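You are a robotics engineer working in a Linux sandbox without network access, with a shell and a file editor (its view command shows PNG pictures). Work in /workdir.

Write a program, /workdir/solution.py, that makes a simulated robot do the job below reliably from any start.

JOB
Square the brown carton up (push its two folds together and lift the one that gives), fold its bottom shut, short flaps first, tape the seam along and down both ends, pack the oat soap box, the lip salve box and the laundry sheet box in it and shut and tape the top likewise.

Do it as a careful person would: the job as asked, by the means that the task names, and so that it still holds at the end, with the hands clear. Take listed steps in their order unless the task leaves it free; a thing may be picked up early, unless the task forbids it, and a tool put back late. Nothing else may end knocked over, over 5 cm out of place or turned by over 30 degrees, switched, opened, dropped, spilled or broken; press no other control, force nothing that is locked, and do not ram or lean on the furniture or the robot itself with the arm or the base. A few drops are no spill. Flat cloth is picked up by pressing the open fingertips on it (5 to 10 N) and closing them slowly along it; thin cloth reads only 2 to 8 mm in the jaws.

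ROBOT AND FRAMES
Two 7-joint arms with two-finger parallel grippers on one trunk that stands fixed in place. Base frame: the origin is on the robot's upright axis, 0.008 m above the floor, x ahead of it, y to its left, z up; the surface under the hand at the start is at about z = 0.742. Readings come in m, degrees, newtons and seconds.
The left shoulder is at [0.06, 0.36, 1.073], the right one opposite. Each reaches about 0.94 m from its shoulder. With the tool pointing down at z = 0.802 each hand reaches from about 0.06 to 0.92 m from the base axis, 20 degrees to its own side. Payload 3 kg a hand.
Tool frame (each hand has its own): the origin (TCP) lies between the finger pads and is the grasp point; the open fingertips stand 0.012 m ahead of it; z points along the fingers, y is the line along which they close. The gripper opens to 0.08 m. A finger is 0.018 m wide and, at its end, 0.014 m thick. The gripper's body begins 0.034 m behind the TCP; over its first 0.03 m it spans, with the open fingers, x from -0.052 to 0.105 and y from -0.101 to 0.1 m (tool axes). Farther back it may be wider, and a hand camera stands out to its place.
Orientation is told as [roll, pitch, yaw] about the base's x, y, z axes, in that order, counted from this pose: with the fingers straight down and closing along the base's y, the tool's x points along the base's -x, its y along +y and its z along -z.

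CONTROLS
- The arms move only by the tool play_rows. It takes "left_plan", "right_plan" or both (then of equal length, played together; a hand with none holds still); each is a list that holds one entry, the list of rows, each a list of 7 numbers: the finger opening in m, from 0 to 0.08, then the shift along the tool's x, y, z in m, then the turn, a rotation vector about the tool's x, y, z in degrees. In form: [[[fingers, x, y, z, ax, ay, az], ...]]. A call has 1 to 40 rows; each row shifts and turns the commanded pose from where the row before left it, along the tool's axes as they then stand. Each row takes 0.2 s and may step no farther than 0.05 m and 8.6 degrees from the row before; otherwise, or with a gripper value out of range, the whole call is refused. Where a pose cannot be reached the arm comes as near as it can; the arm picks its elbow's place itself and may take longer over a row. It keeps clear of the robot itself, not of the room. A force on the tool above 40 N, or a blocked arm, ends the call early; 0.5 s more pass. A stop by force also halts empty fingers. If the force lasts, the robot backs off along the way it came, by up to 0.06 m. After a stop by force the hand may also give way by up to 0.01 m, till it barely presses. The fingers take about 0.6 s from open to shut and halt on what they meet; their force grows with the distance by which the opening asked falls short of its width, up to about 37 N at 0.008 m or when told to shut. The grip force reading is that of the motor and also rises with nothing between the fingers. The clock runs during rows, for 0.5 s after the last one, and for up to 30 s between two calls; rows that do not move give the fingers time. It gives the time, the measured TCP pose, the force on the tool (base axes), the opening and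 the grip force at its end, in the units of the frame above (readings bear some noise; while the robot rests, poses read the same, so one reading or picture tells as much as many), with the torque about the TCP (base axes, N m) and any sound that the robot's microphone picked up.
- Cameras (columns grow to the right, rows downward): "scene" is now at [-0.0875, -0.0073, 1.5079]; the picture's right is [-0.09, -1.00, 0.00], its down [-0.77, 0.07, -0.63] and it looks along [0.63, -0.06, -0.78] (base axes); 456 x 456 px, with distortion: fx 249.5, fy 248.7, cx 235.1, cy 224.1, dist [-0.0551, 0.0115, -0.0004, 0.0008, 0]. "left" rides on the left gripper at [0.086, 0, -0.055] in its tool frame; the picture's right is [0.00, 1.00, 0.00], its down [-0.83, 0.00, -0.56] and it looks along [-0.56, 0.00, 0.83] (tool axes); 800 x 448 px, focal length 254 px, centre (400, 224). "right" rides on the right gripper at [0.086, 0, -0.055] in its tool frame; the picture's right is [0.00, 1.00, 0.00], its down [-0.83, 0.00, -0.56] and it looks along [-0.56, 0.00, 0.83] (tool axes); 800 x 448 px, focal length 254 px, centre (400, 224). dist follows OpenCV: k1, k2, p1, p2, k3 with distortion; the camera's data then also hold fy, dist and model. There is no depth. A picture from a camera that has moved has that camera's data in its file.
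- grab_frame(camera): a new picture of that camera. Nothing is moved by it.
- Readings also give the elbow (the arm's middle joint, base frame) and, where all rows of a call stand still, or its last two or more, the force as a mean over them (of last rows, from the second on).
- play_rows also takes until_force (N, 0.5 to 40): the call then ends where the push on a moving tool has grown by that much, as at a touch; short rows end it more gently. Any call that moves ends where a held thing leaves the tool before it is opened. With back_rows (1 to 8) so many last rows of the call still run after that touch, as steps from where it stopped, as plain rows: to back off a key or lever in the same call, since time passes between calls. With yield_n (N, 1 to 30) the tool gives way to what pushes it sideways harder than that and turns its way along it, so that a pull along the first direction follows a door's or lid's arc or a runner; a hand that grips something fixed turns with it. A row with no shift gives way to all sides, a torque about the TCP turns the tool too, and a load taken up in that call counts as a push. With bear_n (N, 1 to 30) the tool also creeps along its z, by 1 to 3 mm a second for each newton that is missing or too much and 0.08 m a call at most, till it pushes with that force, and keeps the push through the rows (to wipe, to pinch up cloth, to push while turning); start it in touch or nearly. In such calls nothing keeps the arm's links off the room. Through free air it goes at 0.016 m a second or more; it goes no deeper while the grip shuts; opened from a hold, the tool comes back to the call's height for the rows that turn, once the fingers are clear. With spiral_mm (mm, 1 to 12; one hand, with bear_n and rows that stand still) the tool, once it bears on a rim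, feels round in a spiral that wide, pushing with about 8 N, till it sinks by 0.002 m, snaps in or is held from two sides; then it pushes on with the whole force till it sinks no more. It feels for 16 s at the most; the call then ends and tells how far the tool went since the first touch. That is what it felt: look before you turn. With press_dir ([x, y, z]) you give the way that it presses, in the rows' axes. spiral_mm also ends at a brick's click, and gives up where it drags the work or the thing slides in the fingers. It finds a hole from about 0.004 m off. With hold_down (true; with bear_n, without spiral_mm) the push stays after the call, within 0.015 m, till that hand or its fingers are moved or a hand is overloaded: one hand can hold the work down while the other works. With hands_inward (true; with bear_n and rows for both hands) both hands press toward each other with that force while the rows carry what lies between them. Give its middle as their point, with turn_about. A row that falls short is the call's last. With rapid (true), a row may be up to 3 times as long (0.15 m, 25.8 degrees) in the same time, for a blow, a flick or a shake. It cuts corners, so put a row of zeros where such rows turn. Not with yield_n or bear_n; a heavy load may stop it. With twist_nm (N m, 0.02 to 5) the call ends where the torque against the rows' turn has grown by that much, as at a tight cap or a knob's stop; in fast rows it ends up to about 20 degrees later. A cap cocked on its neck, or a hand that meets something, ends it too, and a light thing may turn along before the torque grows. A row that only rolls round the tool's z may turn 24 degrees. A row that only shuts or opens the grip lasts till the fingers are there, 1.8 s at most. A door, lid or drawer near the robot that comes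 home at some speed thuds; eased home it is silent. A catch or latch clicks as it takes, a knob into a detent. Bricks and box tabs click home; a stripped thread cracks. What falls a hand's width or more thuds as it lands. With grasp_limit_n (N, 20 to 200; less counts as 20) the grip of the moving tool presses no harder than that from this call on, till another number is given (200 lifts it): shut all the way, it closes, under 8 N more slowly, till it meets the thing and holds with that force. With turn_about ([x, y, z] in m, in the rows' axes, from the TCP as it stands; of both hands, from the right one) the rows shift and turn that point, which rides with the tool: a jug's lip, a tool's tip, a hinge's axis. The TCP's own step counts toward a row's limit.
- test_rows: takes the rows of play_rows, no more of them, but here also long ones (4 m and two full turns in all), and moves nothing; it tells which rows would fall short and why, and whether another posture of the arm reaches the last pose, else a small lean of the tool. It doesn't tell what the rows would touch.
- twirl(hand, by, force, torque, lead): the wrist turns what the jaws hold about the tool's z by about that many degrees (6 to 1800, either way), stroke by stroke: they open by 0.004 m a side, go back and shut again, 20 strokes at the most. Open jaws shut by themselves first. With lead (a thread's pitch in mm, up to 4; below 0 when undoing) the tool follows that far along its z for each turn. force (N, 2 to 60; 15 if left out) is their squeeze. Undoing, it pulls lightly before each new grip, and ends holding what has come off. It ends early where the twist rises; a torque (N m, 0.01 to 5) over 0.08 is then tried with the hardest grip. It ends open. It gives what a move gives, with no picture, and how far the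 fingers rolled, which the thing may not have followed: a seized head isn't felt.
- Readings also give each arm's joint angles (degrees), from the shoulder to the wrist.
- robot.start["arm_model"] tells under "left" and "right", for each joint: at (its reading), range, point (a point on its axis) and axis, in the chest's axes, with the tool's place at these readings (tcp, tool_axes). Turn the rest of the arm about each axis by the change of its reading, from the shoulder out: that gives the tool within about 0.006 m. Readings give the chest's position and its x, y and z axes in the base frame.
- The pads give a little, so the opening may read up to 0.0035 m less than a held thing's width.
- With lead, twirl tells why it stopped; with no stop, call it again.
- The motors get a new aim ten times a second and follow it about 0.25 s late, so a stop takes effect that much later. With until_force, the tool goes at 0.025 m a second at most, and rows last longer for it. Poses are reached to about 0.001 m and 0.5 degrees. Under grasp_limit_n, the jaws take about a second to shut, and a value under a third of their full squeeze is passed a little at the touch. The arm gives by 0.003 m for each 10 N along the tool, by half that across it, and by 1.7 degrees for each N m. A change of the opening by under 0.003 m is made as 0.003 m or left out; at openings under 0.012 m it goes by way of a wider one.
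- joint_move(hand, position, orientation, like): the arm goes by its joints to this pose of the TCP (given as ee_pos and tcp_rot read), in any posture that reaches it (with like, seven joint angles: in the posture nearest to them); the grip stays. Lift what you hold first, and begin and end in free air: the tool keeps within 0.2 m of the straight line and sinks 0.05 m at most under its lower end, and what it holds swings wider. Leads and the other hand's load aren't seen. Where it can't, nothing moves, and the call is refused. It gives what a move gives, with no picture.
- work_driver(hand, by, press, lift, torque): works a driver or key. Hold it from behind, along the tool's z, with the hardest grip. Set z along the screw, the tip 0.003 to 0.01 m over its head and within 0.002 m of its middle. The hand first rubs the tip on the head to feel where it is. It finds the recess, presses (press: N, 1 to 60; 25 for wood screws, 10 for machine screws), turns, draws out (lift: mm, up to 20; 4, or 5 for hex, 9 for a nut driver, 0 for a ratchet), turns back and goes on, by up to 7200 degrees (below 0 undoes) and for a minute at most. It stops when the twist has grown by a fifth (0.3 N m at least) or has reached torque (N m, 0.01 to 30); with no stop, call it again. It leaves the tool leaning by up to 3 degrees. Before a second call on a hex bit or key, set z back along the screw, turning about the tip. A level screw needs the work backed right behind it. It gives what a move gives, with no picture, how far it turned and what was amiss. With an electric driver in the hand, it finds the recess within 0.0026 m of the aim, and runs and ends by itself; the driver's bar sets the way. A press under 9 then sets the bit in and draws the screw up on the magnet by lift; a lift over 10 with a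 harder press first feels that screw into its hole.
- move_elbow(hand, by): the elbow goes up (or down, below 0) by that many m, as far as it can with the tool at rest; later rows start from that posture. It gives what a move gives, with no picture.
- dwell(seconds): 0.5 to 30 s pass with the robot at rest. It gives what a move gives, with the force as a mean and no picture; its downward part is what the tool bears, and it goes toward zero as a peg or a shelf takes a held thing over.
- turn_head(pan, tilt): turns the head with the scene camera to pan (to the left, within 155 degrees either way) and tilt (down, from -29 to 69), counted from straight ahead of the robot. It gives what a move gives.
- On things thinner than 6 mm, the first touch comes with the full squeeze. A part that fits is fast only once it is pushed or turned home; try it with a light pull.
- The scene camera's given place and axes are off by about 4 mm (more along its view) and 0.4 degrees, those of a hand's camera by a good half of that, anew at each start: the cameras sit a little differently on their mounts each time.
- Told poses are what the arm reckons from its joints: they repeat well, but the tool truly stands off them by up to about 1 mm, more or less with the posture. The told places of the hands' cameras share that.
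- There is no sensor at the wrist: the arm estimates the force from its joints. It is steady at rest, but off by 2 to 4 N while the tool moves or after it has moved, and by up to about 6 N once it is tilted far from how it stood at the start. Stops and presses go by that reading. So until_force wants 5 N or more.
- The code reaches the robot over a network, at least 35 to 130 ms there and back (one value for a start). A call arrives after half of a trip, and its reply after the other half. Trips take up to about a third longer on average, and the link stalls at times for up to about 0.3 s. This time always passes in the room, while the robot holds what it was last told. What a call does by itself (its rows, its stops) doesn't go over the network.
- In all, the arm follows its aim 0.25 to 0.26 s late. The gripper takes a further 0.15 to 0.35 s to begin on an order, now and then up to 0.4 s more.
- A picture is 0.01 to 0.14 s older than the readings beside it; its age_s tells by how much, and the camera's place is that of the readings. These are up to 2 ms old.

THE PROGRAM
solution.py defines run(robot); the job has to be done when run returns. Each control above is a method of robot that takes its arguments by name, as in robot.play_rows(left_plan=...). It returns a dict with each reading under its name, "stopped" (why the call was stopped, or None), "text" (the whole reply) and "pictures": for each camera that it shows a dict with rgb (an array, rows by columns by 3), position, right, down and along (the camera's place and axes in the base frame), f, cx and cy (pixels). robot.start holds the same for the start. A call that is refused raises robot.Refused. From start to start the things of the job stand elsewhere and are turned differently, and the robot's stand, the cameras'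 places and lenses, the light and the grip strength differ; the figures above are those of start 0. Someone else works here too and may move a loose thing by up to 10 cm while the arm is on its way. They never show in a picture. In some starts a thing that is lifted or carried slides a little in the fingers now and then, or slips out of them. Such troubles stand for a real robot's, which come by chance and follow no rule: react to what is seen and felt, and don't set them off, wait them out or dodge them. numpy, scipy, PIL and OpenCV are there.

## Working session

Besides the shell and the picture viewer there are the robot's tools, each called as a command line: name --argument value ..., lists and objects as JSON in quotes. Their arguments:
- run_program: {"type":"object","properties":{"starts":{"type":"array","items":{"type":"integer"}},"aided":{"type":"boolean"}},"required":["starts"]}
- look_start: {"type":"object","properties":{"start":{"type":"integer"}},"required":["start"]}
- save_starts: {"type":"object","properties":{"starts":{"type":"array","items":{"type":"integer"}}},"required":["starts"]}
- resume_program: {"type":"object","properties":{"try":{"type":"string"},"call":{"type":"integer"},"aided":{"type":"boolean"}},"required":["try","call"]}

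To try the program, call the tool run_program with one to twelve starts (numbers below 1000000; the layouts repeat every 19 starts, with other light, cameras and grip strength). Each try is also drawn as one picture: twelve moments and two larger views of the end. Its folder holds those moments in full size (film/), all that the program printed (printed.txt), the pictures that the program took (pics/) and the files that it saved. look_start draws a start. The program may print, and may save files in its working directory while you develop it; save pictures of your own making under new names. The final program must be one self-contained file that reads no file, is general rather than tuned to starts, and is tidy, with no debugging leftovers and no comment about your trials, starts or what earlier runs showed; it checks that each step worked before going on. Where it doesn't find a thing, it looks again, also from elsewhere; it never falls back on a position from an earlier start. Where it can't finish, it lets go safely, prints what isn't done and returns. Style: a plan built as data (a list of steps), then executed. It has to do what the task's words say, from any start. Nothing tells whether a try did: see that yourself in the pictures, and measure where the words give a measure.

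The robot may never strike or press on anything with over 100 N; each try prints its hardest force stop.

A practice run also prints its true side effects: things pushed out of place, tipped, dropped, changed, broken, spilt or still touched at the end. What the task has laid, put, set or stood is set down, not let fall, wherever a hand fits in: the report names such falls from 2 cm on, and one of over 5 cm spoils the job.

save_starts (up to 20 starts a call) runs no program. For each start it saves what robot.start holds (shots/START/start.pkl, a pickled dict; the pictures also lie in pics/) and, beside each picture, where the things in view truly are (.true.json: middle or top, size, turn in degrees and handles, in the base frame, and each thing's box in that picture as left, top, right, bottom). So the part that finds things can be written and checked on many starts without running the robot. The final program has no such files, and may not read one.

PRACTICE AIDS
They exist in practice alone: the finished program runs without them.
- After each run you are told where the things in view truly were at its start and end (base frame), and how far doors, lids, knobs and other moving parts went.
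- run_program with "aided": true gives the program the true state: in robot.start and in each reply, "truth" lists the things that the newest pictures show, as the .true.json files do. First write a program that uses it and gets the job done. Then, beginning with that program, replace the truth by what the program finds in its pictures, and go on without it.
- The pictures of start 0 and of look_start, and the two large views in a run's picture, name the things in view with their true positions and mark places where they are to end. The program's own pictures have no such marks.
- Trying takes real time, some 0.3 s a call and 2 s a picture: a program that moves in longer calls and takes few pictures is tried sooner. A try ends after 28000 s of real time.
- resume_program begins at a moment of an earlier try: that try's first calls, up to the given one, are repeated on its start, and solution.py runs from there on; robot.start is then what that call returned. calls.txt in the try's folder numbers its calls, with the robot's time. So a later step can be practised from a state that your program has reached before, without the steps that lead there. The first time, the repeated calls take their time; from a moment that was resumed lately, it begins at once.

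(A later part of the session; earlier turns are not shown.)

```bash
cd /workdir && ls && wc -l src/*.py && cat src/f_steps.py
```

```text
dev
ed.py
ev.sh
last.sh
lg.sh
m.png
m_r.png
m_scene.png
mk.py
mont.py
pic.sh
pics
runs
s2.sh
shots
show.py
sm.py
sm.sh
solution.py
src
src_042
src_046
src_049
src_057
src_071
src_077
src_079
src_080
start0
two.sh
  158 src/a_base.py
  230 src/b_arms.py
  338 src/c_things.py
  352 src/d_eyes.py
  215 src/e_plan.py
  622 src/f_steps.py
 1915 total
# ---------------------------------------------------------------- the steps

VIEW_SIDE = {"left": 120, "right": 280}


class Job:
    """What is known of the work, and the steps that do it."""

    def __init__(self, robot):
        self.arms = Arms(robot)
        self.eyes = Eyes(self.arms)
        self.table = SWEET_SPOT[2]
        self.carton = self.gun_home = self.tray = self.edge = None
        self.forms = []  # what else the carton may look like after the move under way
        self.things = {}  # the tape gun, then the boxes that are not packed yet
        self.views = {}
        self.tape_laid = False  # by what was heard
        self.snug = HANDLE_WIDTH  # the opening of the fingers while the gun sits straight in them
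        self.lifted = None  # the box that was taken last
        self.carrying = ()
        self.put_back = None  # how to be rid of what is being carried

    # -- getting about and looking

    def room(self):
        return Room(self.arms.model, self.edge, self.tray, *self.things.values())

    def rest_pose(self, hand, *things):
        """Far enough out for the other hand to work at these things."""
        pose = Pose(np.array([0.44, 0.27 if hand == "left" else -0.5, self.table + 0.36]), FINGERS_DOWN, 0.08)
        out = level(90 if hand == "left" else -90)
        return pose.moved(out * max([0, *((thing.foot - pose.place) @ out + 0.34 for thing in things)]))

    def travel(self, goals):
        tall = self.carton is None or any(form.stance == "inverted" for form in (self.carton, *self.forms))
        self.arms.travel(goals, self.table + (0.33 if tall else 0.27))

    def rest(self, *hands):
        self.travel({hand: self.rest_pose(hand) for hand in hands or HANDS})

    def viewpoint(self, hand, target, swing, rise):
        height = self.table + 0.39 + 0.7 * (target[2] - self.table) + rise
        poses = [view_pose(target, VIEW_SIDE[hand] + swing - back, distance, height)
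                 for distance in np.arange(0.23, 0.5, 0.05) for back in ((0, -20) if hand == "left" else (0, 20, 40))]
        return choose(poses, lambda pose: [self.arms.model[hand].margin([pose])])

    def look(self, name, find, target, hands=HANDS):
        """Looks from one side after another, at `target` and then at the table's middle, till `find` succeeds."""
        sides = [(0, 0), (-35, 0.05), (30, -0.03)]
        if len(hands) == 1:  # a single hand has room on the robot's side, too
            sides.append((0.8 * (180 - VIEW_SIDE[hands[0]]), 0.03))
        for aim, (swing, rise) in product((target, SWEET_SPOT + [0.15, 0, 0.08]), sides):
            self.travel({hand: self.viewpoint(hand, aim, swing, rise) for hand in hands})
            views = self.eyes.views(*hands)
            self.views.update(zip(hands, views))
            if found := find(views):
                return found
        raise Trouble(f"the {name} is not to be seen")

    def look_at_carton(self, hands=HANDS, **expected):
        self.carton = replace(self.carton, **expected)
        guesses = [self.carton, *self.forms]
        self.carton = self.look("carton",
                                lambda views: best_fit(views, [find_carton(views, guess, 0.25) for guess in guesses]),
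                                guesses[-1].middle_point(), hands)
        self.forms = []
        return self.carton

    def approach_carton(self, poses):
        """Goes to the poses before a touch, and makes sure that nobody has moved the carton meanwhile."""
        carton, goals = self.carton, {hand: poses.get(hand, self.rest_pose(hand, self.carton)) for hand in HANDS}
        self.travel(goals)
        if not still_there(self.eyes.views(*HANDS), carton):
            if not self.look_at_carton().near(carton):
                raise Trouble("the carton has been moved")
            self.travel(goals)

    def hover(self, name, hand, find, grip_pose, get_at):
        """Brings a hand over a thing, and follows that till it is seen where it was expected."""
        for _ in range(5):
            thing = get_at(self.things[name])
            above = {hand: grip_pose(thing).moved(0.115 * UP).opened(0.08)}
            self.travel(above)
            seen = self.things[name] = (find(self.eyes.views(hand), thing, 0.16)
                                        or self.look(name, lambda views: find(views, thing, 0.6), thing.foot, (hand,)))
            if seen.near(thing):
                self.travel(above)
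                return seen
        raise Trouble(f"the {name} does not stay in its place")

    def holds_something(self):
        return self.carrying == HANDS or any(self.arms.opening(hand) > 0.0008 for hand in self.carrying)

    def set_down(self):
        if self.arms.shift({hand: -0.3 * UP for hand in self.carrying}, step=0.004, until_force=8):
            self.carrying = ()

    def let_go(self):
        """Sets down what is being carried, and takes both hands out of the way."""
        arms = self.arms

        def release():
            arms.move({hand: arms.pose(hand).opened(min(0.08, arms.opening(hand) + 0.015)) for hand in HANDS})
            arms.move({hand: arms.aim[hand].backed(0.03) for hand in HANDS}, step=0.01)

        for _ in range(2):
            with suppress(Trouble, arms.robot.Refused):
                if self.holds_something():
                    self.put_back()
        if self.holds_something():
            raise Trouble("what is in the hand could not be set down")
        self.carrying = ()
        for move in (release, partial(self.rest, "right"), partial(self.rest, "left"), self.rest):
            with suppress(Trouble, arms.robot.Refused):
                move()

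    def recover(self):
        """Gets the hands free, looks at the carton, and takes a gun that has slipped back to its place."""
        self.let_go()
        if self.tray:
            self.look_at_carton()
        if self.gun_home:
            self.rest("left")
            self.take_gun()
            self.lay_gun_down()
        self.rest()

    # -- finding the things

    def seek(self, name, find, target, hands=HANDS):
        """Tries the last pictures first."""
        return find([self.views[hand] for hand in hands]) or self.look(name, find, target, hands)

    def find_work(self):
        self.rest()
        self.views = dict(zip(HANDS, self.eyes.views(*HANDS)))
        flat = Carton(SWEET_SPOT, 0.0, "lying", FLAT)
        carton = self.carton = self.seek("carton", lambda views: find_carton(views, flat, 0.45, 0.02), SWEET_SPOT)
        self.table = carton.foot[2]
        self.eyes.balance(self.views, carton)
        self.views = dict(zip(HANDS, self.eyes.views(*HANDS)))

    def find_neighbours(self):
        carton = self.carton
        self.edge = self.seek("table's edge", lambda views: find_table_edge(views, carton), carton.point(ahead=-0.15))
        gun = Gun(carton.point(0.42), carton.heading)
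        self.things[GUN] = self.seek(GUN, lambda views: find_gun(views, gun, 0.5), gun.foot, ("right",))
        for name, (size, _) in BOXES.items():
            box = Box(carton.foot + [0, 0.33, TRAY_FLOOR], 0.0, size, name)
            self.things[name] = self.seek(name, lambda views: find_box(views, box, 0.35), box.foot, ("left",))
        feet = np.array([self.things[name].foot for name in BOXES])
        self.tray = Box(feet.mean(0) - TRAY_FLOOR * UP, azimuth(feet[-1] - feet[0]), TRAY_SIZE)

    def feel_table(self):
        """Takes the table's height from a touch on the flat carton."""
        arms, carton = self.arms, self.carton
        self.approach_carton({"right": drag_pose(carton, -0.1)})
        arms.move({"right": drag_pose(carton, -0.018)}, step=0.02)
        for _ in range(3):
            touched = arms.move({"right": drag_pose(carton, 0.012)}, step=0.0015, until_force=8)
            height = arms.pose("right").place[2] - 0.012 - FLAT_TOP
            if touched and abs(height - self.table) < 0.008:
                self.table, self.carton = height, replace(carton, foot=np.append(carton.foot[:2], height))
                return
        raise Trouble("the table is not felt where it was seen")

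    # -- opening the carton

    def make_room(self):
        arms = self.arms
        for _ in range(3):
            way = plan_drag(self.room(), self.carton)
            if not way:
                break
            if norm(arms.aim["right"].place - drag_pose(self.carton, 0).place) > 0.02:
                self.approach_carton({"right": drag_pose(self.carton, -0.03)})
            arms.move({"right": drag_pose(self.carton, 0.005)}, step=0.003)
            arms.move({"right": [drag_pose(place, 0.005) for place in way]}, step=0.008, angle=3)
            if self.look_at_carton(foot=way[-1].foot, heading=way[-1].heading).near(way[-1]):
                break

    def touch_table(self, hand):
        """Lowers the fingertips onto the table; tells how much higher than reckoned this arm finds it."""
        arms, start = self.arms, self.arms.aim[hand]
        if not arms.shift({hand: -0.02 * UP}, step=0.0015, until_force=6):
            raise Trouble("the table is not felt where it was seen")
        lowest = (CORNERS @ hand_shape(arms.pose(hand)))[..., 2].min()
        arms.move({hand: start})
        return (lowest - self.table) * UP

    def open_up(self):
        """Pushes the two folds together and lifts the right one; the carton springs half way back."""
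        arms = self.arms
        if self.carton.corner < 10:
            self.make_room()
            self.look_at_carton()
        carton = self.carton
        if carton.corner > 15:
            return
        beside = fold_poses(carton, carton.corner, -0.01)
        self.approach_carton({hand: beside[hand].moved(0.07 * UP) for hand in HANDS})
        arms.move({hand: beside[hand].moved(0.005 * UP) for hand in HANDS}, step=0.01)
        errors = {hand: self.touch_table(hand) for hand in HANDS}

        def path(corners, presses):
            pairs = together([fold_poses(carton, corner, np.interp(corner, *presses)) for corner in corners])
            return {hand: [pose.moved(errors[hand]) for pose in pairs[hand]] for hand in HANDS}

        self.forms = [replace(carton, corner=25)]
        arms.move(path([carton.corner], ([0], [-0.01])), step=0.002)
        arms.move(path(sweep(carton.corner, 70, 2), ([6, 20, 35], [0.01, 0.005, 0.003])), step=0.004)
        arms.wait(3)
        arms.move({"right": path(sweep(67, 16, 3), ([16, 36], [-0.012, 0]))["right"]})
        if self.look_at_carton().corner < 15:
            raise Trouble("the fold has slipped off the fingers")

    def square_up(self):
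        """Held well past square, the creases give, so that it springs back no farther than square."""
        arms, carton = self.arms, self.carton

        def cradle(corner):
            return cradle_pose(carton, corner, np.interp(corner, [68, 82, 105, 130], [-0.003, 0.008, 0.008, 0.001]))

        first = min(carton.corner, 75)
        beside = {"left": stop_pose(carton, first, -0.012),
                  "right": cradle_pose(carton, first, -0.005).moved(0.015 * carton.right)}
        self.approach_carton({hand: beside[hand].moved(0.06 * UP) for hand in HANDS})
        self.forms = [replace(carton, corner=corner) for corner in (45, 65, 88)]
        arms.move(beside, step=0.008)
        arms.move(together([{"left": stop_pose(carton, corner, 0.001), "right": cradle(corner)}
                            for corner in sweep(first, 88, 2)]), step=0.006)
        left = arms.aim["left"]
        arms.move({"left": [left.moved(0.02 * UP - 0.03 * carton.right),
                            left.moved(0.2 * UP - 0.15 * carton.right)]}, step=0.02)
        arms.move({"right": [cradle(corner) for corner in sweep(90, 134, 2)]})
        arms.wait(10)
        arms.move({"right": [cradle_pose(carton, corner, np.interp(corner, [90, 120], [-0.004, 0]))
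                             for corner in sweep(131, 80, 3)]})
        if abs(self.look_at_carton().corner - 90) > 12:
            raise Trouble("the carton does not stay square")

    def stand_up(self):
        arms, carton = self.arms, self.carton
        if carton.stance == "inverted":
            return
        spot = plan_spot(self.room(), carton)
        grip, *path = stand_up_path(carton, spot)
        self.approach_carton({"left": grip.backed(0.05).opened(0.05)})
        arms.move({"left": grip.opened(0.05)}, step=0.015)
        arms.grip("left", 0.0)
        if not arms.holds("left", CARD):
            raise Trouble("the flap is not between the fingers")
        self.carrying, self.put_back, self.forms = ("left",), self.set_down, [spot]
        arms.move({"left": path}, step=0.015)
        self.carrying = ()
        arms.grip("left", 0.04)
        if self.look_at_carton().stance != "inverted":
            raise Trouble("the carton has fallen back")

    def place_for(self, chore):
        """Slides the carton between the hands to where there is room and reach for what comes next."""
        arms = self.arms
        for _ in range(3):
            carton = self.carton
            slide = plan_slide(self.room(), carton, chore)
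            if not slide:
                break
            if min(carton.flaps[2:]) < -20:
                self.raise_long_flaps()
                continue
            way = slide_way(carton, slide, 4)
            self.approach_carton(slide_poses(carton, -0.022))
            arms.move(together([slide_poses(place, 0.001) for place in way]), step=0.006)
            arms.move(slide_poses(way[-1], -0.022), step=0.006)
            if self.look_at_carton(foot=way[-1].foot, heading=way[-1].heading).near(way[-1]):
                break

    def turn_over(self):
        """Either way up its outline is much the same: the tape tells which way up it stands."""
        arms, carton = self.arms, replace(self.carton, stance="inverted", flaps=SHUT)

        def bottom_up():
            return taped_share(self.views.values(), replace(self.carton, stance="inverted")) > 0.6

        if bottom_up():
            self.carton, first, last = carton, carton.lid - 0.078, 0.078
            self.approach_carton(roll_poses(carton, first, -0.02, 0))
            arms.move(roll_poses(carton, first, 0.007, 0), step=0.004)
            self.carrying, self.put_back = HANDS, self.set_down
            arms.move(together([roll_poses(carton, 0.18, 0.007, roll) for roll in sweep(0, 180, 6)]), step=0.01)
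            arms.move(roll_poses(carton, last + 0.012, 0.007, 180), step=0.01)
            arms.move(roll_poses(carton, last, 0.007, 180), step=0.004)
            self.carrying = ()
            arms.move(roll_poses(carton, last, -0.02, 180), step=0.004)
< truncated lines 333-362 >
...= self.arms, self.carton, np.sign(bend - rest)
        first = min(carton.flaps[2:]) - 25 if face > 0 else max(carton.flaps[2:]) + 10
        self.approach_carton(long_flap_poses(carton, first, face, 0.045))
        self.carton = replace(carton, flaps=(*carton.flaps[:2], rest, rest))
        arms.move(together([long_flap_poses(carton, angle, face) for angle in sweep(first, bend, 6)]), step=0.008)
        arms.wait(5)
        arms.move(together([long_flap_poses(carton, angle, face) for angle in sweep(bend, rest - 15 * face, 10)]),
                  step=0.01)
        return self.look_at_carton().flaps[2:]

    def fold_long_flaps(self):
        if min(self.bend_long_flaps(98, 48)) < 30:
            raise Trouble("the long flaps spring open")

    def raise_long_flaps(self):
        if min(self.bend_long_flaps(26, 6)) < -20:
            raise Trouble("the long flaps do not stay up")

    def spread_long_flaps(self):
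        if max(self.bend_long_flaps(-105, SPREAD[2])) > -45:
            raise Trouble("the long flaps spring back over the opening")

    # -- packing

    def pack(self, name):
        def packed():
            return name == self.lifted and shows_inside(self.views.values(), self.things[name], self.carton)

        if not packed():
            if max(self.carton.flaps[2:]) > -45:
                self.spread_long_flaps()
            hand, _ = packing_hand(self.things[name], self.carton)
            self.take_box(hand, name)
            self.lay_in(hand, name)
            self.look_at_carton()
            if not packed():
                raise Trouble(f"the {name} is not in the carton")
        del self.things[name]

    def take_box(self, hand, name):
        arms, carton = self.arms, self.carton

        def grip_pose(box):
            return easiest_grip(arms.model[hand], box, carton, SKEWS)[0]

        def get_at(box):
            awkward = easiest_grip(arms.model[hand], box, carton, SKEWS)[1] < 0
            if headroom(box, carton) < -2 * ENOUGH or awkward and plan_slide(self.room(), carton, packing):
                raise Trouble(f"the {name} lies too near the carton")
            self.travel({OTHER[hand]: self.rest_pose(OTHER[hand], box, carton)})
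            return box

        def put_back():
            arms.carry(hand, grip.moved(0.02 * UP), self.table + 0.25)
            self.release_box(hand, grip)

        box = self.hover(name, hand, find_box, grip_pose, get_at)
        width = box.size[1]
        grip = min(box_grips(box, SKEWS), key=lambda pose: norm(turn_between(pose.axes, arms.aim[hand].axes)))
        if width < BOXES[name][0][1]:
            self.topple(hand, box)
            raise Trouble(f"the {name} had to be laid flat first")
        arms.move({hand: grip.moved(0.045 * UP).opened(width + 0.016)}, step=0.02)
        arms.move({hand: grip.opened(width + 0.016)}, step=0.005, until_force=10)
        arms.grip(hand, 0.0, grasp_limit_n=20)
        if not arms.holds(hand, width + 0.009 * abs(grip.axes[:, 1] @ box.ahead)):
            raise Trouble(f"the {name} is not between the fingers")
        self.carrying, self.put_back, self.lifted = (hand,), put_back, name

    def topple(self, hand, box):
        """Pushes over a box that stands on its edge; the fingertips rise from where they meet it, lest it slide."""
        _, width, height = box.size
        way = box.right * np.sign(box.right @ (self.tray.foot - box.foot))
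        pose = Pose(box.point(up=height - 0.002) - (width / 2 + 0.012) * way, FINGERS_DOWN, 0.0)
        self.travel({hand: pose.moved(0.05 * UP - 0.015 * way)})
        self.arms.grip(hand, 0.0)
        self.arms.move({hand: [pose.moved(-0.015 * way), pose, pose.moved(height * (0.7 * way + 0.2 * UP))]},
                       step=0.006)

    def lay_in(self, hand, name):
        arms, carton = self.arms, self.carton
        box = packed_box(name, carton)
        goal, _ = easiest_grip(arms.model[hand], box, carton)
        above = goal.moved(carton.point(up=0.2) - box.foot)

        def seen_from(pose):
            arms.carry(hand, pose, self.table + 0.25)
            views = self.eyes.views(*HANDS, loads=[replace(box, foot=box.foot + pose.place - goal.place)])
            return carton if still_there(views, carton) else find_carton(views, carton, 0.16)

        seen = seen_from(above) or seen_from(raised(hand, above, self.table + 0.33))
        if not (seen and seen.near(carton)):
            raise Trouble("the carton has been moved")
        arms.move({hand: [above, goal.moved(0.02 * UP)]}, step=0.012)
        self.release_box(hand, goal)
        arms.move({hand: above.opened(arms.aim[hand].opening)}, step=0.02)

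    def release_box(self, hand, pose):
        self.arms.move({hand: pose.moved(-0.002 * UP)}, step=0.003, until_force=7)
        self.carrying = ()
        self.arms.grip(hand, self.arms.opening(hand) + 0.018, grasp_limit_n=200)

    # -- taping

    def tape(self):
        def holds():
            return self.tape_laid and taped_share(self.views.values(), self.carton) > 0.8

        if not holds():
            self.hold_flaps()
            self.take_gun()
            self.lay_tape()
            self.put_gun_back()
            self.look_at_carton()
            if not holds():
                raise Trouble("the tape does not hold all along")
        self.tape_laid = False

    def hold_flaps(self):
        """The left hand presses the long flaps shut; that may shift the carton."""
        carton = self.carton
        self.approach_carton({"left": straddle_pose(carton, -0.08)})
        self.arms.move({"left": straddle_pose(carton, 0.010)}, step=0.006)
        shut = replace(carton, flaps=SHUT)
        self.carton = find_carton(self.eyes.views(*HANDS), shut, 0.05) or self.look_at_carton(("right",), flaps=SHUT)
        self.forms = [replace(self.carton, flaps=carton.flaps)]

    def take_gun(self):
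        """A gun that has fallen and rolled over is first brought onto its side plate again."""
        arms = self.arms
        for _ in range(5):
            gun = self.hover(GUN, "right", find_gun, lambda gun: gun_grip_pose(replace(gun, roll=0)), self.get_at_gun)
            self.gun_home = self.gun_home or replace(gun, roll=0)
            grip, width = gun_grip_pose(gun), REEL_WIDTH if gun.roll % 180 else HANDLE_WIDTH
            grip = grip.opened(min(0.08, width + 0.038))
            arms.move({"right": [grip.moved(0.04 * UP), grip]}, step=0.01)
            arms.grip("right", 0.0)
            if not arms.holds("right", width):
                raise Trouble("the tape gun is not between the fingers")
            self.carrying, self.put_back = ("right",), self.set_down if gun.roll else self.put_gun_back
            self.snug = arms.opening("right")
            arms.shift({"right": 0.1 * UP}, step=0.02)
            if not gun.roll:
                return
            self.turn_gun(gun.roll)
        raise Trouble("the tape gun does not come to lie on its side plate")

    def get_at_gun(self, gun):
        """Where the carton leaves the hand no room, fingertips on the gun's reel draw it aside."""
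        arms, carton = self.arms, self.carton
        if headroom(gun, carton) > 0:
            return gun
        poses = [Pose(gun.hub() + 0.015 * out + 0.04 * UP, leaning(UP, out, PAD_LEAN - 2), 0.03)
                 for out in (-carton.ahead, carton.right, -carton.right)]
        pose = choose(poses, lambda pose: [ENOUGH * gap_between(hand_shape(pose), carton.bulk()) / 0.005,
                                           arms.model["right"].margin([pose])])
        self.travel({"right": pose.moved(0.04 * UP)})
        arms.shift({"right": -0.05 * UP}, step=0.0015, until_force=8)
        arms.shift({"right": -0.003 * UP}, step=0.001)
        arms.shift({"right": -0.1 * carton.ahead}, step=0.008)
        gun = self.things[GUN] = self.look(GUN, lambda views: find_gun(views, gun, 0.3),
                                           gun.foot - 0.1 * carton.ahead, ("right",))
        if headroom(gun, carton) < 0:
            raise Trouble("the tape gun lies too near the carton")
        return gun

    def turn_gun(self, roll):
        arms, home = self.arms, self.gun_home

        def margins(gun):
            low = gun_turn_pose(gun).moved(-0.04 * UP)
            yield ENOUGH * min(gap_between(shape, self.carton.bulk())
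                               for shape in (hand_shape(low.backed(0.05)), gun.nose())) / 0.03
            yield arms.model["right"].margin([low.moved(0.1 * UP), low, low.backed(0.1)])

        gun = choose([Gun(home.foot, home.heading + change, roll)
                      for change in sorted(range(-80, 81, 20), key=abs)], margins)
        self.things[GUN] = replace(gun, roll=270 if roll == 180 else 0)
        arms.carry("right", gun_turn_pose(gun), self.table + 0.2)
        self.set_down()
        arms.grip("right", min(0.08, arms.opening("right") + 0.038))
        arms.move({"right": arms.aim["right"].backed(0.1)}, step=0.02)

    def press_tape(self, stations, normal, depth, at_ease):
        """Rolls along one face, pressing harder where no tape is heard to come off the roll; tells where it was."""
        arms, carton, (out, up) = self.arms, self.carton, normal
        enough, ripped = 11 if up else 8, []
        for along, height, pitch in stations:
            while True:
                rise = ROLLER_RADIUS - depth
                creep = np.clip(PRYING * (arms.opening("right") - self.snug), 0, 0.02) * (out < 1)
                pose = roller_pose(carton, along + out * rise - up * creep, height + up * rise - out * creep, pitch)
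                arms.move({"right": pose}, step=0.005)
                push = (arms.force("right") - at_ease) @ (out * carton.right + up * UP)
                if arms.heard("rip") or push > enough or depth > 0.018:
                    break
                depth += 0.0015
            depth -= 0.0003 * max(0.0, push - enough - 2)
            ripped.append(arms.heard("rip"))
            arms.wait(0.5)  # lest two rips sound as one
        return ripped

    def lay_tape(self):
        """Up the far end, along the seam and down the near end, where tipping the gun cuts the tape."""
        arms, carton = self.arms, self.carton
        seam = [(along, 0, np.interp(along, [-END, 0.04], [45, 80])) for along in np.linspace(0.1, -0.109, 12)]
        beside, *approach = gun_approach(carton)
        arms.carry("right", beside, self.table + carton.lid)
        arms.move({"right": approach}, step=0.015)
        at_ease = arms.force("right")
        ripped = self.press_tape([(END, -down, 80) for down in TAB[::-1]], (1, 0), 0.005, at_ease)
        arms.move({"right": [roller_pose(carton, END + out, height, 80) for out, height in
                             ((0.012, 0), (0.011, 0.011), (0, 0.016), (-0.012, 0.016))]}, step=0.005)
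        ripped += self.press_tape(seam[:3], (0, 1), 0.005, at_ease)
        self.change_hold()
        ripped += self.press_tape(seam[3:], (0, 1), 0.005, at_ease)
        arms.move({"left": steady_pose(carton, 0.010, PAD_LEAN)}, angle=4)
        arms.move({"right": [roller_pose(carton, -END - out, height, pitch) for out, height, pitch in
                             ((0.010, 0.008, 40), (0.018, 0.002, 32), (0.019, -0.01, 23))]}, step=0.005)
        ripped += self.press_tape([(-END, -down, 23) for down in TAB], (-1, 0), 0.002, arms.force("right"))
        for pitch in range(42, 64, 4):
            arms.move({"right": roller_pose(carton, -END - 0.01, -TAB[-1], pitch)}, step=0.01)
            if arms.heard("snap"):
                break
        self.tape_laid = ripped[0] and ripped[-1] and np.mean(ripped) > 0.8
        arms.shift({"right": -0.04 * carton.right}, step=0.01)
        arms.shift({"right": -0.06 * carton.ahead}, step=0.02)

    def change_hold(self):
        """Takes the left hand off the seam, round to the side."""
        arms, carton = self.arms, self.carton
        arms.move({"left": straddle_pose(carton, -0.04)}, step=0.01)
        arms.shift({"left": 0.16 * carton.ahead})
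        arms.carry("left", steady_pose(carton, -0.04, 28).moved(0.1 * carton.ahead), 0)
        arms.move({"left": steady_pose(carton, -0.015, 28)}, step=0.01)
        arms.move({"left": steady_pose(carton, 0.007, 28)}, step=0.003)

    def put_gun_back(self):
        arms, carton = self.arms, self.carton
        arms.move({"right": raised("right", arms.aim["right"], self.table + carton.lid + 0.23)}, step=0.02)
        arms.shift({"left": 0.05 * UP}, step=0.01)
        arms.shift({"left": 0.12 * carton.ahead})
        self.rest("left")
        self.lay_gun_down()

    def lay_gun_down(self):
        arms, grip = self.arms, gun_grip_pose(self.gun_home)
        if not arms.holds("right", HANDLE_WIDTH):
            raise Trouble("the tape gun has slipped out of the fingers")
        arms.carry("right", grip.moved(0.05 * UP), arms.aim["right"].place[2])
        arms.move({"right": grip}, step=0.004, until_force=12)
        arms.grip("right", 0.06)
        self.carrying, self.things[GUN], self.gun_home = (), self.gun_home, None


# ---------------------------------------------------------------- the plan

class Step(NamedTuple):
    name: str
    action: Callable
    chore: Callable = None  # the carton is first slid to a place that suits it


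PLAN = [Step("find the flat carton", Job.find_work),
        Step("feel how high the table is", Job.feel_table),
        Step("find the table's edge, the tape gun and the boxes", Job.find_neighbours),
        Step("push the carton's folds together and lift one", Job.open_up),
        Step("square the carton up", Job.square_up),
        Step("stand the carton bottom up", Job.stand_up),
        Step("fold the bottom's short flaps", Job.fold_short_flaps, folding_short),
        Step("fold the bottom's long flaps", Job.fold_long_flaps, folding_long),
        Step("tape the bottom's seam along and down both ends", Job.tape, taping),
        Step("turn the carton over", Job.turn_over, rolling),
        *[Step(f"pack the {name}", partial(Job.pack, name=name), packing) for name in BOXES],
        Step("fold the top's short flaps", Job.fold_short_flaps, folding_short),
        Step("fold the top's long flaps", Job.fold_long_flaps, folding_long),
        Step("tape the top's seam along and down both ends", Job.tape, taping),
        Step("take the hands away", Job.rest)]
ATTEMPTS = 8


def run(robot):
    job = Job(robot)
    for index, step in enumerate(PLAN):
        for attempt in range(ATTEMPTS):
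            try:
                if attempt:
                    job.recover()
                if step.chore:
                    job.place_for(step.chore)
                step.action(job)
                break
            except (Trouble, robot.Refused) as trouble:
                print(f"Could not {step.name}: {trouble}")
        else:
            with suppress(Trouble):
                job.let_go()
            print("Not done:", "; ".join(left.name for left in PLAN[index:]))
            return
```

```bash
cd /workdir && sed -n 330,365p src/f_steps.py && cat src/e_plan.py
```

```text
        arms.move(together([long_flap_poses(carton, angle, face) for angle in sweep(bend, rest - 15 * face, 10)]),
                  step=0.01)
        return self.look_at_carton().flaps[2:]

    def fold_long_flaps(self):
        if min(self.bend_long_flaps(98, 48)) < 30:
            raise Trouble("the long flaps spring open")

    def raise_long_flaps(self):
        if min(self.bend_long_flaps(26, 6)) < -20:
            raise Trouble("the long flaps do not stay up")

    def spread_long_flaps(self):
        if max(self.bend_long_flaps(-105, SPREAD[2])) > -45:
            raise Trouble("the long flaps spring back over the opening")

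    # -- packing

    def pack(self, name):
        def packed():
            return name == self.lifted and shows_inside(self.views.values(), self.things[name], self.carton)

        if not packed():
            if max(self.carton.flaps[2:]) > -45:
                self.spread_long_flaps()
            hand, _ = packing_hand(self.things[name], self.carton)
            self.take_box(hand, name)
            self.lay_in(hand, name)
            self.look_at_carton()
            if not packed():
                raise Trouble(f"the {name} is not in the carton")
        del self.things[name]

    def take_box(self, hand, name):
        arms, carton = self.arms, self.carton

# ---------------------------------------------------------------- choosing places and ways

ENOUGH = 15  # a margin, in degrees at the joints, beyond which more is no better; room is scaled to match
SECOND_BEST = 10  # the margin given to a place that will do for now, but calls for another slide later
WORK_DEPTH = 0.4  # the work keeps to this strip along the table's near edge
SKEWS = (0, -16, 16)  # so far askew the fingers may close on a box
SWEET_SPOT = np.array([0.61, -0.13, 0.75])  # where the two arms work together most easily


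def choose(options, margins, favour=0):
    """The first option whose least margin is enough, else the best one; `favour` is granted to the very first."""
    queue = [(-ENOUGH, rank, ENOUGH, iter(margins(option)), option) for rank, option in enumerate(options)]
    while True:
        cost, rank, least, rest, option = heappop(queue)
        margin = next(rest, None)
        if margin is None:
            return option
        margin += favour * (rank == 0)
        cost += max(0, least - margin) + max(0, SECOND_BEST - margin) / 2  # one poor margin is no excuse for another
        heappush(queue, (round(cost, 3), rank, min(least, margin), rest, option))


class Room:
    """Tells the margins of moves: to the things on the table, to its edge and to the ends of the arms' reach."""

    def __init__(self, models, edge, tray, gun, *boxes):
        self.models, self.edge, self.gun, self.boxes = models, edge, gun, boxes
        shoulders = [[shoulder, *np.diag([0.13, 0.13, 0.3])] for shoulder in SHOULDER.values()]
        self.things = np.vstack([shoulders, gun.nose(), *(thing.shape() for thing in (tray, gun, *boxes))])
        self.points = outline_points(self.things)

    def gap(self, shape):
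        corners = CORNERS @ shape
        inside = WORK_DEPTH - (corners - self.edge.foot) @ (self.edge.ahead - 0.45 * UP)
        return min(inside.min(), outside(shape, self.points), outside(self.things, corners))

    def footing(self, carton, overhang=0.02, needed=0.01):
        bulk = carton.bulk()
        behind = ((CORNERS @ bulk - self.edge.foot) @ self.edge.ahead).min()
        return ENOUGH * min(self.gap(bulk), behind + overhang) / needed

    def margins(self, moves):
        """A move is a path for one hand, or for both in step."""
        for move in moves:
            yield ENOUGH * min(self.gap(hand_shape(pose)) for path in move.values() for pose in path) / 0.006
        for move in moves:
            postures = {}
            for hand, path in move.items():
                postures[hand], margin = self.models[hand].follow(path)
                yield margin
            if len(move) == 2:
                yield ENOUGH * arm_gap(self.models, postures) / 0.03


def headroom(thing, carton):
    """The margin between the carton and a hand that takes the thing."""
    return ENOUGH * gap_between(carton.bulk(), thing.headroom()) / 0.01


def squaring(room, carton):
    cradled = [{"left": stop_pose(carton, corner, 0), "right": cradle_pose(carton, corner, 0)}
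               for corner in (22, 60, 88)]
    return room.margins([together([fold_poses(carton, corner, press)
                                   for corner, press in ((2, -0.012), (20, 0), (70, 0))]),
                         together(cradled), {"right": [cradle_pose(carton, 133, 0)]}])


def standing(room, carton, spot, stages=None):
    path = stand_up_path(carton, spot)
    return room.margins([{"left": [path[0].backed(0.05), *path[1::3], path[-1]][:stages]}])


def folding_short(room, carton):
    above = {hand: pose.moved(0.1 * UP) for hand, pose in short_flap_poses(carton, (0, 0), 0.02).items()}
    yield from room.margins([together([above, *(short_flap_poses(carton, (angle, angle)) for angle in (0, 90, 147))])])
    if max(carton.flaps[2:]) > -20:  # these may have to be eased outward first
        yield from room.margins([{hand: [long_flap_poses(carton, angle, -1)[hand] for angle in (16, -35)]}
                                 for hand in HANDS])


def folding_long(room, carton):
    first = min(carton.flaps[2:]) - 25
    return room.margins([together([long_flap_poses(carton, first, 1, 0.045), long_flap_poses(carton, 95)])])


def taping(room, carton):
    stroke = [(END, 0.012, 80), (0.06, 0.01, 80), (-0.02, 0.01, 66), (-END, 0.01, 45), (-END - 0.015, -0.03, 23)]
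    poses = [roller_pose(carton, *station) for station in stroke]
    steady = [steady_pose(carton, 0, lean) for lean in (28, 28, PAD_LEAN, PAD_LEAN)]
    yield headroom(room.gun, carton) / 2
    yield from room.margins([{"right": gun_approach(carton)[1::2] + poses[:2], "left": [straddle_pose(carton, 0)]},
                             {"right": poses[1:], "left": steady}])


def rolling(room, carton):
    rolls = [roll_poses(carton, 0.18, 0, roll) for roll in sweep(0, 180, 45)]
    return room.margins([together([roll_poses(carton, 0.102, -0.02, 0), *rolls,
                                   roll_poses(carton, 0.078, 0, 180), roll_poses(carton, 0.078, -0.02, 180)])])


def packing_hand(box, carton):
    """The hand that has less far to reach, and how far that is."""
    reach, hand = min((max(norm(from_shoulder(hand, thing.foot)) for thing in (box, carton)), hand) for hand in HANDS)
    return hand, reach


def packed_box(name, carton):
    """The boxes go one on the other, since the hand fits into the carton only in its middle."""
    heights = [size[2] for size, _ in BOXES.values()]
    return Box(carton.point(up=CARD + sum(heights[:list(BOXES).index(name)])), carton.heading, BOXES[name][0], name)


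def box_grips(box, skews):
    """The ways to hold a box, the straight ones first."""
    return [box_pose(replace(box, heading=box.heading + skew), side)
            for skew in skews for side in sorted((-1, 1), key=lambda side: side * box.ahead[0])]


def easiest_grip(model, box, carton, skews=(0,)):
    """The best way to hold a box, and its margin."""
    def margins(pose):
        postures, margin = model.follow([pose, pose.moved(0.2 * UP)])
        wrist_room = (norm(model.balls(postures)[0][0, :, None] - outline_points(carton.shape())).min()
                      - ARM_THICKNESS / 2)
        return [min(margin, np.interp(wrist_room, [-0.03, -0.005, 0.012], [-40, SECOND_BEST, ENOUGH]))]

    pose = choose(box_grips(box, skews), margins)
    return pose, margins(pose)[0]


def packing(room, carton):
    """For the first of the boxes that are left; it is a lesser matter if the flaps hang over the others."""
    spread, (box, *later) = replace(carton, flaps=SPREAD), room.boxes
    hand, reach = packing_hand(box, carton)
    yield ENOUGH * (0.82 - reach) / 0.03
    yield min([headroom(box, spread), *(max(headroom(other, spread), SECOND_BEST) for other in later)])
    yield from room.margins([together([long_flap_poses(carton, angle, -1) for angle in (10, -105)])])
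    yield from folding_long(room, spread)
    yield easiest_grip(room.models[hand], packed_box(box.name, carton), spread)[1]
    yield easiest_grip(room.models[hand], box, spread, SKEWS)[1]


def slide_way(carton, legs, step):
    """Each leg turns to a heading and then goes straight: both at once would let the carton drift between the hands."""
    way = [carton]
    for heading, distance in legs:
        way += [replace(way[-1], heading=angle) for angle in sweep(way[-1].heading, heading, step)[1:]]
        way.append(replace(way[-1], foot=way[-1].point(ahead=distance)))
    return way


def plan_drag(room, carton):
    """The flat carton's way to where it leaves both hands room within their reach; none where it lies well."""
    def margins(way):
        if way:
            yield room.footing(way[0], 0.06, 0.004)
            yield room.footing(way[1], 0.06)
            yield from room.margins([{"right": [drag_pose(place, 0) for place in (carton, *way)]}])
        squared = replace((carton, *way)[-1], corner=90)
        yield room.footing(squared.varied(np.append(-0.04 * squared.right, np.zeros(6))), 0.06)
        yield from squaring(room, squared)
        yield from standing(room, squared, squared, 3)

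    def placed(right, ahead, angle):
        heading = carton.heading + angle
        return replace(carton, heading=heading,
                       foot=carton.point(HALF_WIDTH + right, ahead) + HALF_WIDTH * level(heading + 90))

    steps = np.arange(-0.15, 0.16, 0.025)
    changes = sorted(product(steps, steps, range(-24, 25, 12)),
                     key=lambda change: norm(np.multiply(change, [1, 1, 0.006])))
    ways = [(placed(0, ahead, angle / 2), placed(right, ahead, angle)) for right, ahead, angle in changes[1:]]
    return choose([(), *ways], margins, favour=4)


def plan_spot(room, carton):
    """Where to stand the squared carton up."""
    def margins(spot):
        yield room.footing(spot, needed=0.02)
        yield from standing(room, carton, spot)
        yield from folding_long(room, spot)
        yield from (max(margin, SECOND_BEST) for margin in folding_short(room, spot))

    sideways = (SWEET_SPOT - room.edge.foot) @ room.edge.right + np.arange(-0.18, 0.19, 0.03)
    spots = [Carton(room.edge.point(right, ahead), heading, "inverted")
             for heading, ahead, right in product((70, 60, 80, 50, 90), np.arange(0.14, 0.23, 0.02), sideways)]
    return choose(sorted(spots, key=lambda spot: norm((spot.foot - SWEET_SPOT)[:2])), margins)


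def plan_slide(room, carton, chore):
    """The shortest slide to a place that suits the chore; none where its present place does."""
    def margins(slide):
        if not slide:  # however poor the place, a slide that runs into something is worse
            footing = room.footing(replace(carton, flaps=UNFOLDED), needed=0.005)
            yield from (max(margin, -ENOUGH / 2) for margin in (footing, *chore(room, carton)))
            return
        if slide in detours:
            yield SECOND_BEST
        way = slide_way(replace(carton, flaps=UNFOLDED), slide, 25)
        yield room.footing(way[-1])
        yield min(room.footing(place, needed=0.005) for place in way[1:-1])
        yield from chore(room, way[-1])
        yield from room.margins([together([slide_poses(place, -0.02) for place in way])])

    def length(slide):
        headings, distances = np.transpose(slide)
        return np.abs(distances).sum() + 0.002 * np.abs(np.diff(headings, prepend=carton.heading)).sum()

    steps, headings = np.arange(-0.16, 0.17, 0.04), range(40, 135, 10)
    slides = [((carton.heading, before), (heading, after))
              for before, heading, after in product(steps, headings, steps)]
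    detours = [((way, distance), (heading, 0)) for way, distance, heading in product(headings, steps, headings)]
    return choose([(), *sorted(slides, key=length), *sorted(detours, key=length)], margins, favour=ENOUGH - SECOND_BEST)
```

```bash
cd /workdir && cat src/b_arms.py
```

```text
# ---------------------------------------------------------------- arms

HANDS = ("left", "right")
SHOULDER = {"left": np.array([0.06, 0.36, 1.073]), "right": np.array([0.06, -0.36, 1.073])}
OTHER = {"left": "right", "right": "left"}
ARM_THICKNESS = 0.115


def from_shoulder(hand, place):
    """The level vector from a shoulder to a place."""
    return (place - SHOULDER[hand]) * [1, 1, 0]


def raised(hand, pose, height):
    """The pose lifted to this height, and drawn in where the arm would get too long for that."""
    wrist = norm(from_shoulder(hand, pose.backed(0.21).place))
    rise = max(0.0, height - pose.place[2])
    return pose.moved(rise * UP - unit(from_shoulder(hand, pose.place)) * np.clip(wrist - 0.72, 0, rise / 3))


def hand_shape(pose):
    """Fingertips, finger links, palm, motor, the wrist's grip, wrist and, last, the camera."""
    side = pose.opening / 2
    parts = [((0, sign * (side + 0.007), -0.002), (0.009, 0.007, 0.014)) for sign in (-1, 1)]
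    parts += [((0, sign * (side + 0.017), -0.026), (0.011, 0.015, 0.012)) for sign in (-1, 1)]
    parts += [((0, 0, -0.07), (0.028, 0.102, 0.036)), ((-0.04, 0, -0.065), (0.012, 0.03, 0.018)),
              ((-0.055, 0, -0.13), (0.033, 0.03, 0.02)), ((0, 0, -0.2), (0.046, 0.046, 0.094)),
              ((0.087, 0, -0.075), (0.018, 0.024, 0.025))]
    return np.array([[pose.place + pose.axes @ middle, *(pose.axes * half).T] for middle, half in parts])


class Kinematics:
    """Model of one arm, to tell beforehand how far a path stays from the joints' ends."""

    def __init__(self, model, chest):
        self.zero = np.radians(model["at"])
        self.low, self.high = np.radians(model["range"]).T
        self.points = np.array(model["point"]) + chest
        self.axes = unit(np.array(model["axis"], float))
        self.tcp = np.array(model["tcp"]) + chest
        self.tool = Rotation.from_matrix(np.array(model["tool_axes"]).T).as_matrix()
        self.cross = np.array([np.cross(np.eye(3), axis) for axis in self.axes])

    def forward(self, joints):
        """Tool place and axes, joint points and joint axes for a batch of postures."""
        spin, shift = np.tile(np.eye(3), (len(joints), 1, 1)), np.zeros((len(joints), 3))
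        points, axes = [], []
        for i, cross in enumerate(self.cross):
            points.append(spin @ self.points[i] + shift)
            axes.append(spin @ self.axes[i])
            angle = (joints[:, i] - self.zero[i])[:, None, None]
            spin = spin @ (np.eye(3) + np.sin(angle) * cross + (1 - np.cos(angle)) * (cross @ cross))
            shift = points[-1] - spin @ self.points[i]
        return spin @ self.tcp + shift, spin @ self.tool, np.stack(points, 1), np.stack(axes, 1)

    def solve(self, pose, joints, rounds):
        """Brings a batch of postures to the pose; gives them and their margins (below 0: falls short)."""
        middle, half = (self.low + self.high) / 2, (self.high - self.low) / 2
        for remaining in range(rounds, -1, -1):
            place, tool, points, axes = self.forward(joints)
            twist = Rotation.from_matrix(pose.axes @ tool.transpose(0, 2, 1)).as_rotvec()
            error = np.hstack([pose.place - place, 0.3 * twist])[..., None]
            if not remaining:
                break
            transposed = np.concatenate([np.cross(axes, place[:, None] - points), 0.3 * axes], 2)
            jacobian = transposed.transpose(0, 2, 1)
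            ease = (-0.1 * (((joints - middle) / half) ** 5 + joints * np.eye(7)[2]) * (remaining > 3))[..., None]
            damped = jacobian @ transposed + 2e-4 * np.eye(6)
            step = (ease + transposed @ np.linalg.solve(damped, error - jacobian @ ease))[..., 0]
            step /= np.maximum(1, np.abs(step).max(1, keepdims=True) / 0.4)
            joints = np.clip(joints + step, self.low, self.high)
        miss = norm(error[..., 0])
        margin = np.degrees(np.minimum(joints - self.low, self.high - joints).min(1))
        bend = np.degrees(joints[:, 3])  # the elbow is to be neither straight nor folded, and above the work
        margin = np.min([margin, (bend - 30) * 0.6, 168 - bend, (points[:, 3, 2] - 1.0) * 300], 0)
        return joints, np.where(miss < 0.002, margin, -1000 * miss)

    def follow(self, path, joints=None):
        """The postures along a path and its least margin, from the given posture or else with the elbow up."""
        if joints is None:
            swing = azimuth(path[0].backed(0.2).place - self.points[0]) * self.axes[0, 2]
            seeds = [(swing, 20, 0, 110, roll, 60, spin) for roll in (0, -120, 120) for spin in (-150, -45, 60)]
            joints, least = self.solve(path[0], np.radians(seeds), 30)
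        else:
            joints, least = np.radians([joints]), np.full(1, np.inf)
        postures = [joints]
        for start, goal in zip(path, path[1:]):
            for pose in subdivide(start, goal, steps_between(start, goal, 0.05, 12)):
                joints, margin = self.solve(pose, joints, 7)
                least = np.minimum(least, margin)
            postures.append(joints)
        return np.array(postures)[:, np.argmax(least)], least.max()

    def margin(self, path, joints=None):
        return self.follow(path, joints)[1]

    def balls(self, postures):
        """For each posture, the middles of balls that fill the elbow and forearm, and of those that fill the hand."""
        place, tool, points, axes = self.forward(postures)
        back = axes[:, 4] * np.sign(self.axes[4] @ (self.points[3] - self.points[4]))
        inward = -axes[:, 5] * np.sign(self.axes[5, 1] * self.points[0, 1])
        arm = [points[:, 3] + aside * axes[:, 3] for aside in (-0.055, 0.055)]
        arm += [points[:, 5] + along * back + aside * inward
                for along, aside in ((0, 0), (0, 0.06), (0.1, 0.06), (0.2, 0.02), (0.3, 0))]
        hand = [place + tool @ point
                for point in ((0, -0.05, -0.07), (0, 0.05, -0.07), (0.05, 0, -0.07), (0, 0, -0.16), (0, 0, -0.25))]
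        return np.stack(arm, 1), np.stack(hand, 1)


def arm_gap(models, postures):
    """Least room between either arm and the other arm or its hand, the two going through their postures in step."""
    (left_arm, left_hand), (right_arm, right_hand) = (models[hand].balls(postures[hand]) for hand in HANDS)
    pairs = (left_arm, right_arm), (left_arm, right_hand), (left_hand, right_arm)
    return min(norm(left[:, :, None] - right[:, None]).min() for left, right in pairs) - ARM_THICKNESS


class Arms:
    """Moves the hands through poses given in the base frame."""

    def __init__(self, robot):
        self.robot = robot
        self.reading = robot.start
        chest = np.array(robot.start["chest position"])
        self.model = {hand: Kinematics(robot.start["arm_model"][hand], chest) for hand in HANDS}
        self.aim = {hand: self.pose(hand) for hand in HANDS}

    def pose(self, hand):
        axes = Rotation.from_euler("xyz", self.reading[hand + "_tcp_rot"], degrees=True).as_matrix()
        return Pose(np.array(self.reading[hand + "_ee_pos"]), axes @ FINGERS_DOWN, self.opening(hand))

    def opening(self, hand):
        return float(np.clip(self.reading[hand + "_width"], 0, 0.08))

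    def holds(self, hand, width):
        """Whether the shut fingers rest on something of this width."""
        return self.aim[hand].opening == 0 and max(0.0008, width - 0.005) < self.opening(hand) < width + 0.004

    def joints(self, hand):
        return self.reading[hand + "_joint angles"]

    def force(self, hand):
        return np.array(self.reading[hand + "_wrist_force"])

    def heard(self, sound):
        return any(line.startswith("heard") and sound in line for line in self.reading["text"].splitlines())

    def wait(self, seconds):
        self.reading = self.robot.dwell(seconds=seconds)

    def rows(self, hand, poses):
        rows = []
        for pose in poses:
            last, self.aim[hand] = self.aim[hand], pose
            shift = last.axes.T @ (pose.place - last.place)
            rows.append([float(pose.opening), *shift.tolist(), *turn_between(last.axes, pose.axes).tolist()])
        return rows

    def move(self, paths, step=0.04, angle=8.0, **options):
        """Moves hands in step through their poses; tells whether a touch that was asked for ended it."""
        paths = {hand: path if isinstance(path, list) else [path] for hand, path in paths.items()}
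        tracks = {hand: [self.aim[hand]] for hand in paths}
        for i in range(max(map(len, paths.values()))):
            goals = {hand: path[min(i, len(path) - 1)] for hand, path in paths.items()}
            count = max(steps_between(tracks[hand][-1], goals[hand], step, angle) for hand in paths)
            for hand in paths:
                tracks[hand] += subdivide(tracks[hand][-1], goals[hand], count)
        for first in range(1, max(map(len, tracks.values())), 40):
            plans = {hand + "_plan": [self.rows(hand, tracks[hand][first:first + 40])] for hand in paths}
            self.reading = self.robot.play_rows(**plans, **options)
            text, stopped = self.reading["text"], self.reading["stopped"]
            short = [hand for hand in paths if hand + " hand out of reach" in text]
            for hand in paths if stopped else short:
                self.aim[hand] = self.pose(hand).opened(self.aim[hand].opening)
            if stopped and "as was asked" in stopped:
                return True
            if stopped or short:
                raise Trouble(stopped or f"the {short[0]} hand could not reach its pose")
        return False

    def shift(self, shifts, **options):
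        return self.move({hand: self.aim[hand].moved(shift) for hand, shift in shifts.items()}, **options)

    def grip(self, hand, opening, **options):
        self.move({hand: self.aim[hand].opened(opening)}, **options)
        return self.opening(hand)

    def route(self, hand, goal, height):
        """Way to a pose: up to `height`, across with the wrist turned the way that it can go, and down."""
        start = self.aim[hand]
        first, last = raised(hand, start, height), raised(hand, goal, height)
        (tilt, yaw), (end_tilt, end_yaw) = tilt_and_yaw(start.axes), tilt_and_yaw(goal.axes)
        short_way = wrap(end_yaw - yaw)
        routes = [[first, *(Pose(first.place + (last.place - first.place) * share,
                                 turn(tilt + (end_tilt - tilt) * share, 1) @ turn(UP, yaw + spin * share)
                                 @ FINGERS_DOWN,
                                 goal.opening) for share in np.linspace(0, 1, 7)[1:]), goal]
                  for spin in (short_way, short_way - np.copysign(360, short_way))]
        return max(routes, key=lambda path: self.model[hand].margin([start, *path], self.joints(hand)))

    def carry(self, hand, goal, height):
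        self.move({hand: self.route(hand, goal, height)})

    def swing(self, hand, goal, posture):
        """Goes by the joints, which, unlike rows, leaves the elbow no room to drift."""
        angles = Rotation.from_matrix(goal.axes @ FINGERS_DOWN).as_euler("xyz", degrees=True)
        try:
            self.reading = self.robot.joint_move(hand=hand, position=goal.place.tolist(), orientation=angles.tolist(),
                                                 like=np.degrees(posture).tolist())
        except self.robot.Refused:
            return self.carry(hand, goal, 0)
        stopped = self.reading["stopped"]
        self.aim[hand] = (self.pose(hand) if stopped else goal).opened(self.aim[hand].opening)
        if stopped:
            raise Trouble(stopped)

    def travel(self, goals, height):
        """Takes empty hands up to `height`, across, first the one that makes way for the other, and down."""
        goals = {hand: goal for hand, goal in goals.items() if steps_between(self.aim[hand], goal, 0.001, 0.5) > 1}
        if any(self.aim[hand].place[2] < height for hand in goals):
            self.move({hand: raised(hand, self.aim[hand], height) for hand in goals})
        above = {hand: raised(hand, goal, height) for hand, goal in goals.items()}
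        now = {hand: np.radians([self.joints(hand)]) for hand in HANDS}
        ways = {hand: np.linspace(now[hand][0], self.model[hand].follow([goals[hand], above[hand]])[0][-1], 5)[1:]
                for hand in goals}
        for hand in sorted(goals, key=lambda hand: -arm_gap(self.model, {**now, hand: ways[hand]})):
            self.swing(hand, above[hand], ways[hand][-1])
        if any(goal.place[2] < height or goal.opening != self.aim[hand].opening for hand, goal in goals.items()):
            self.move(goals)
```

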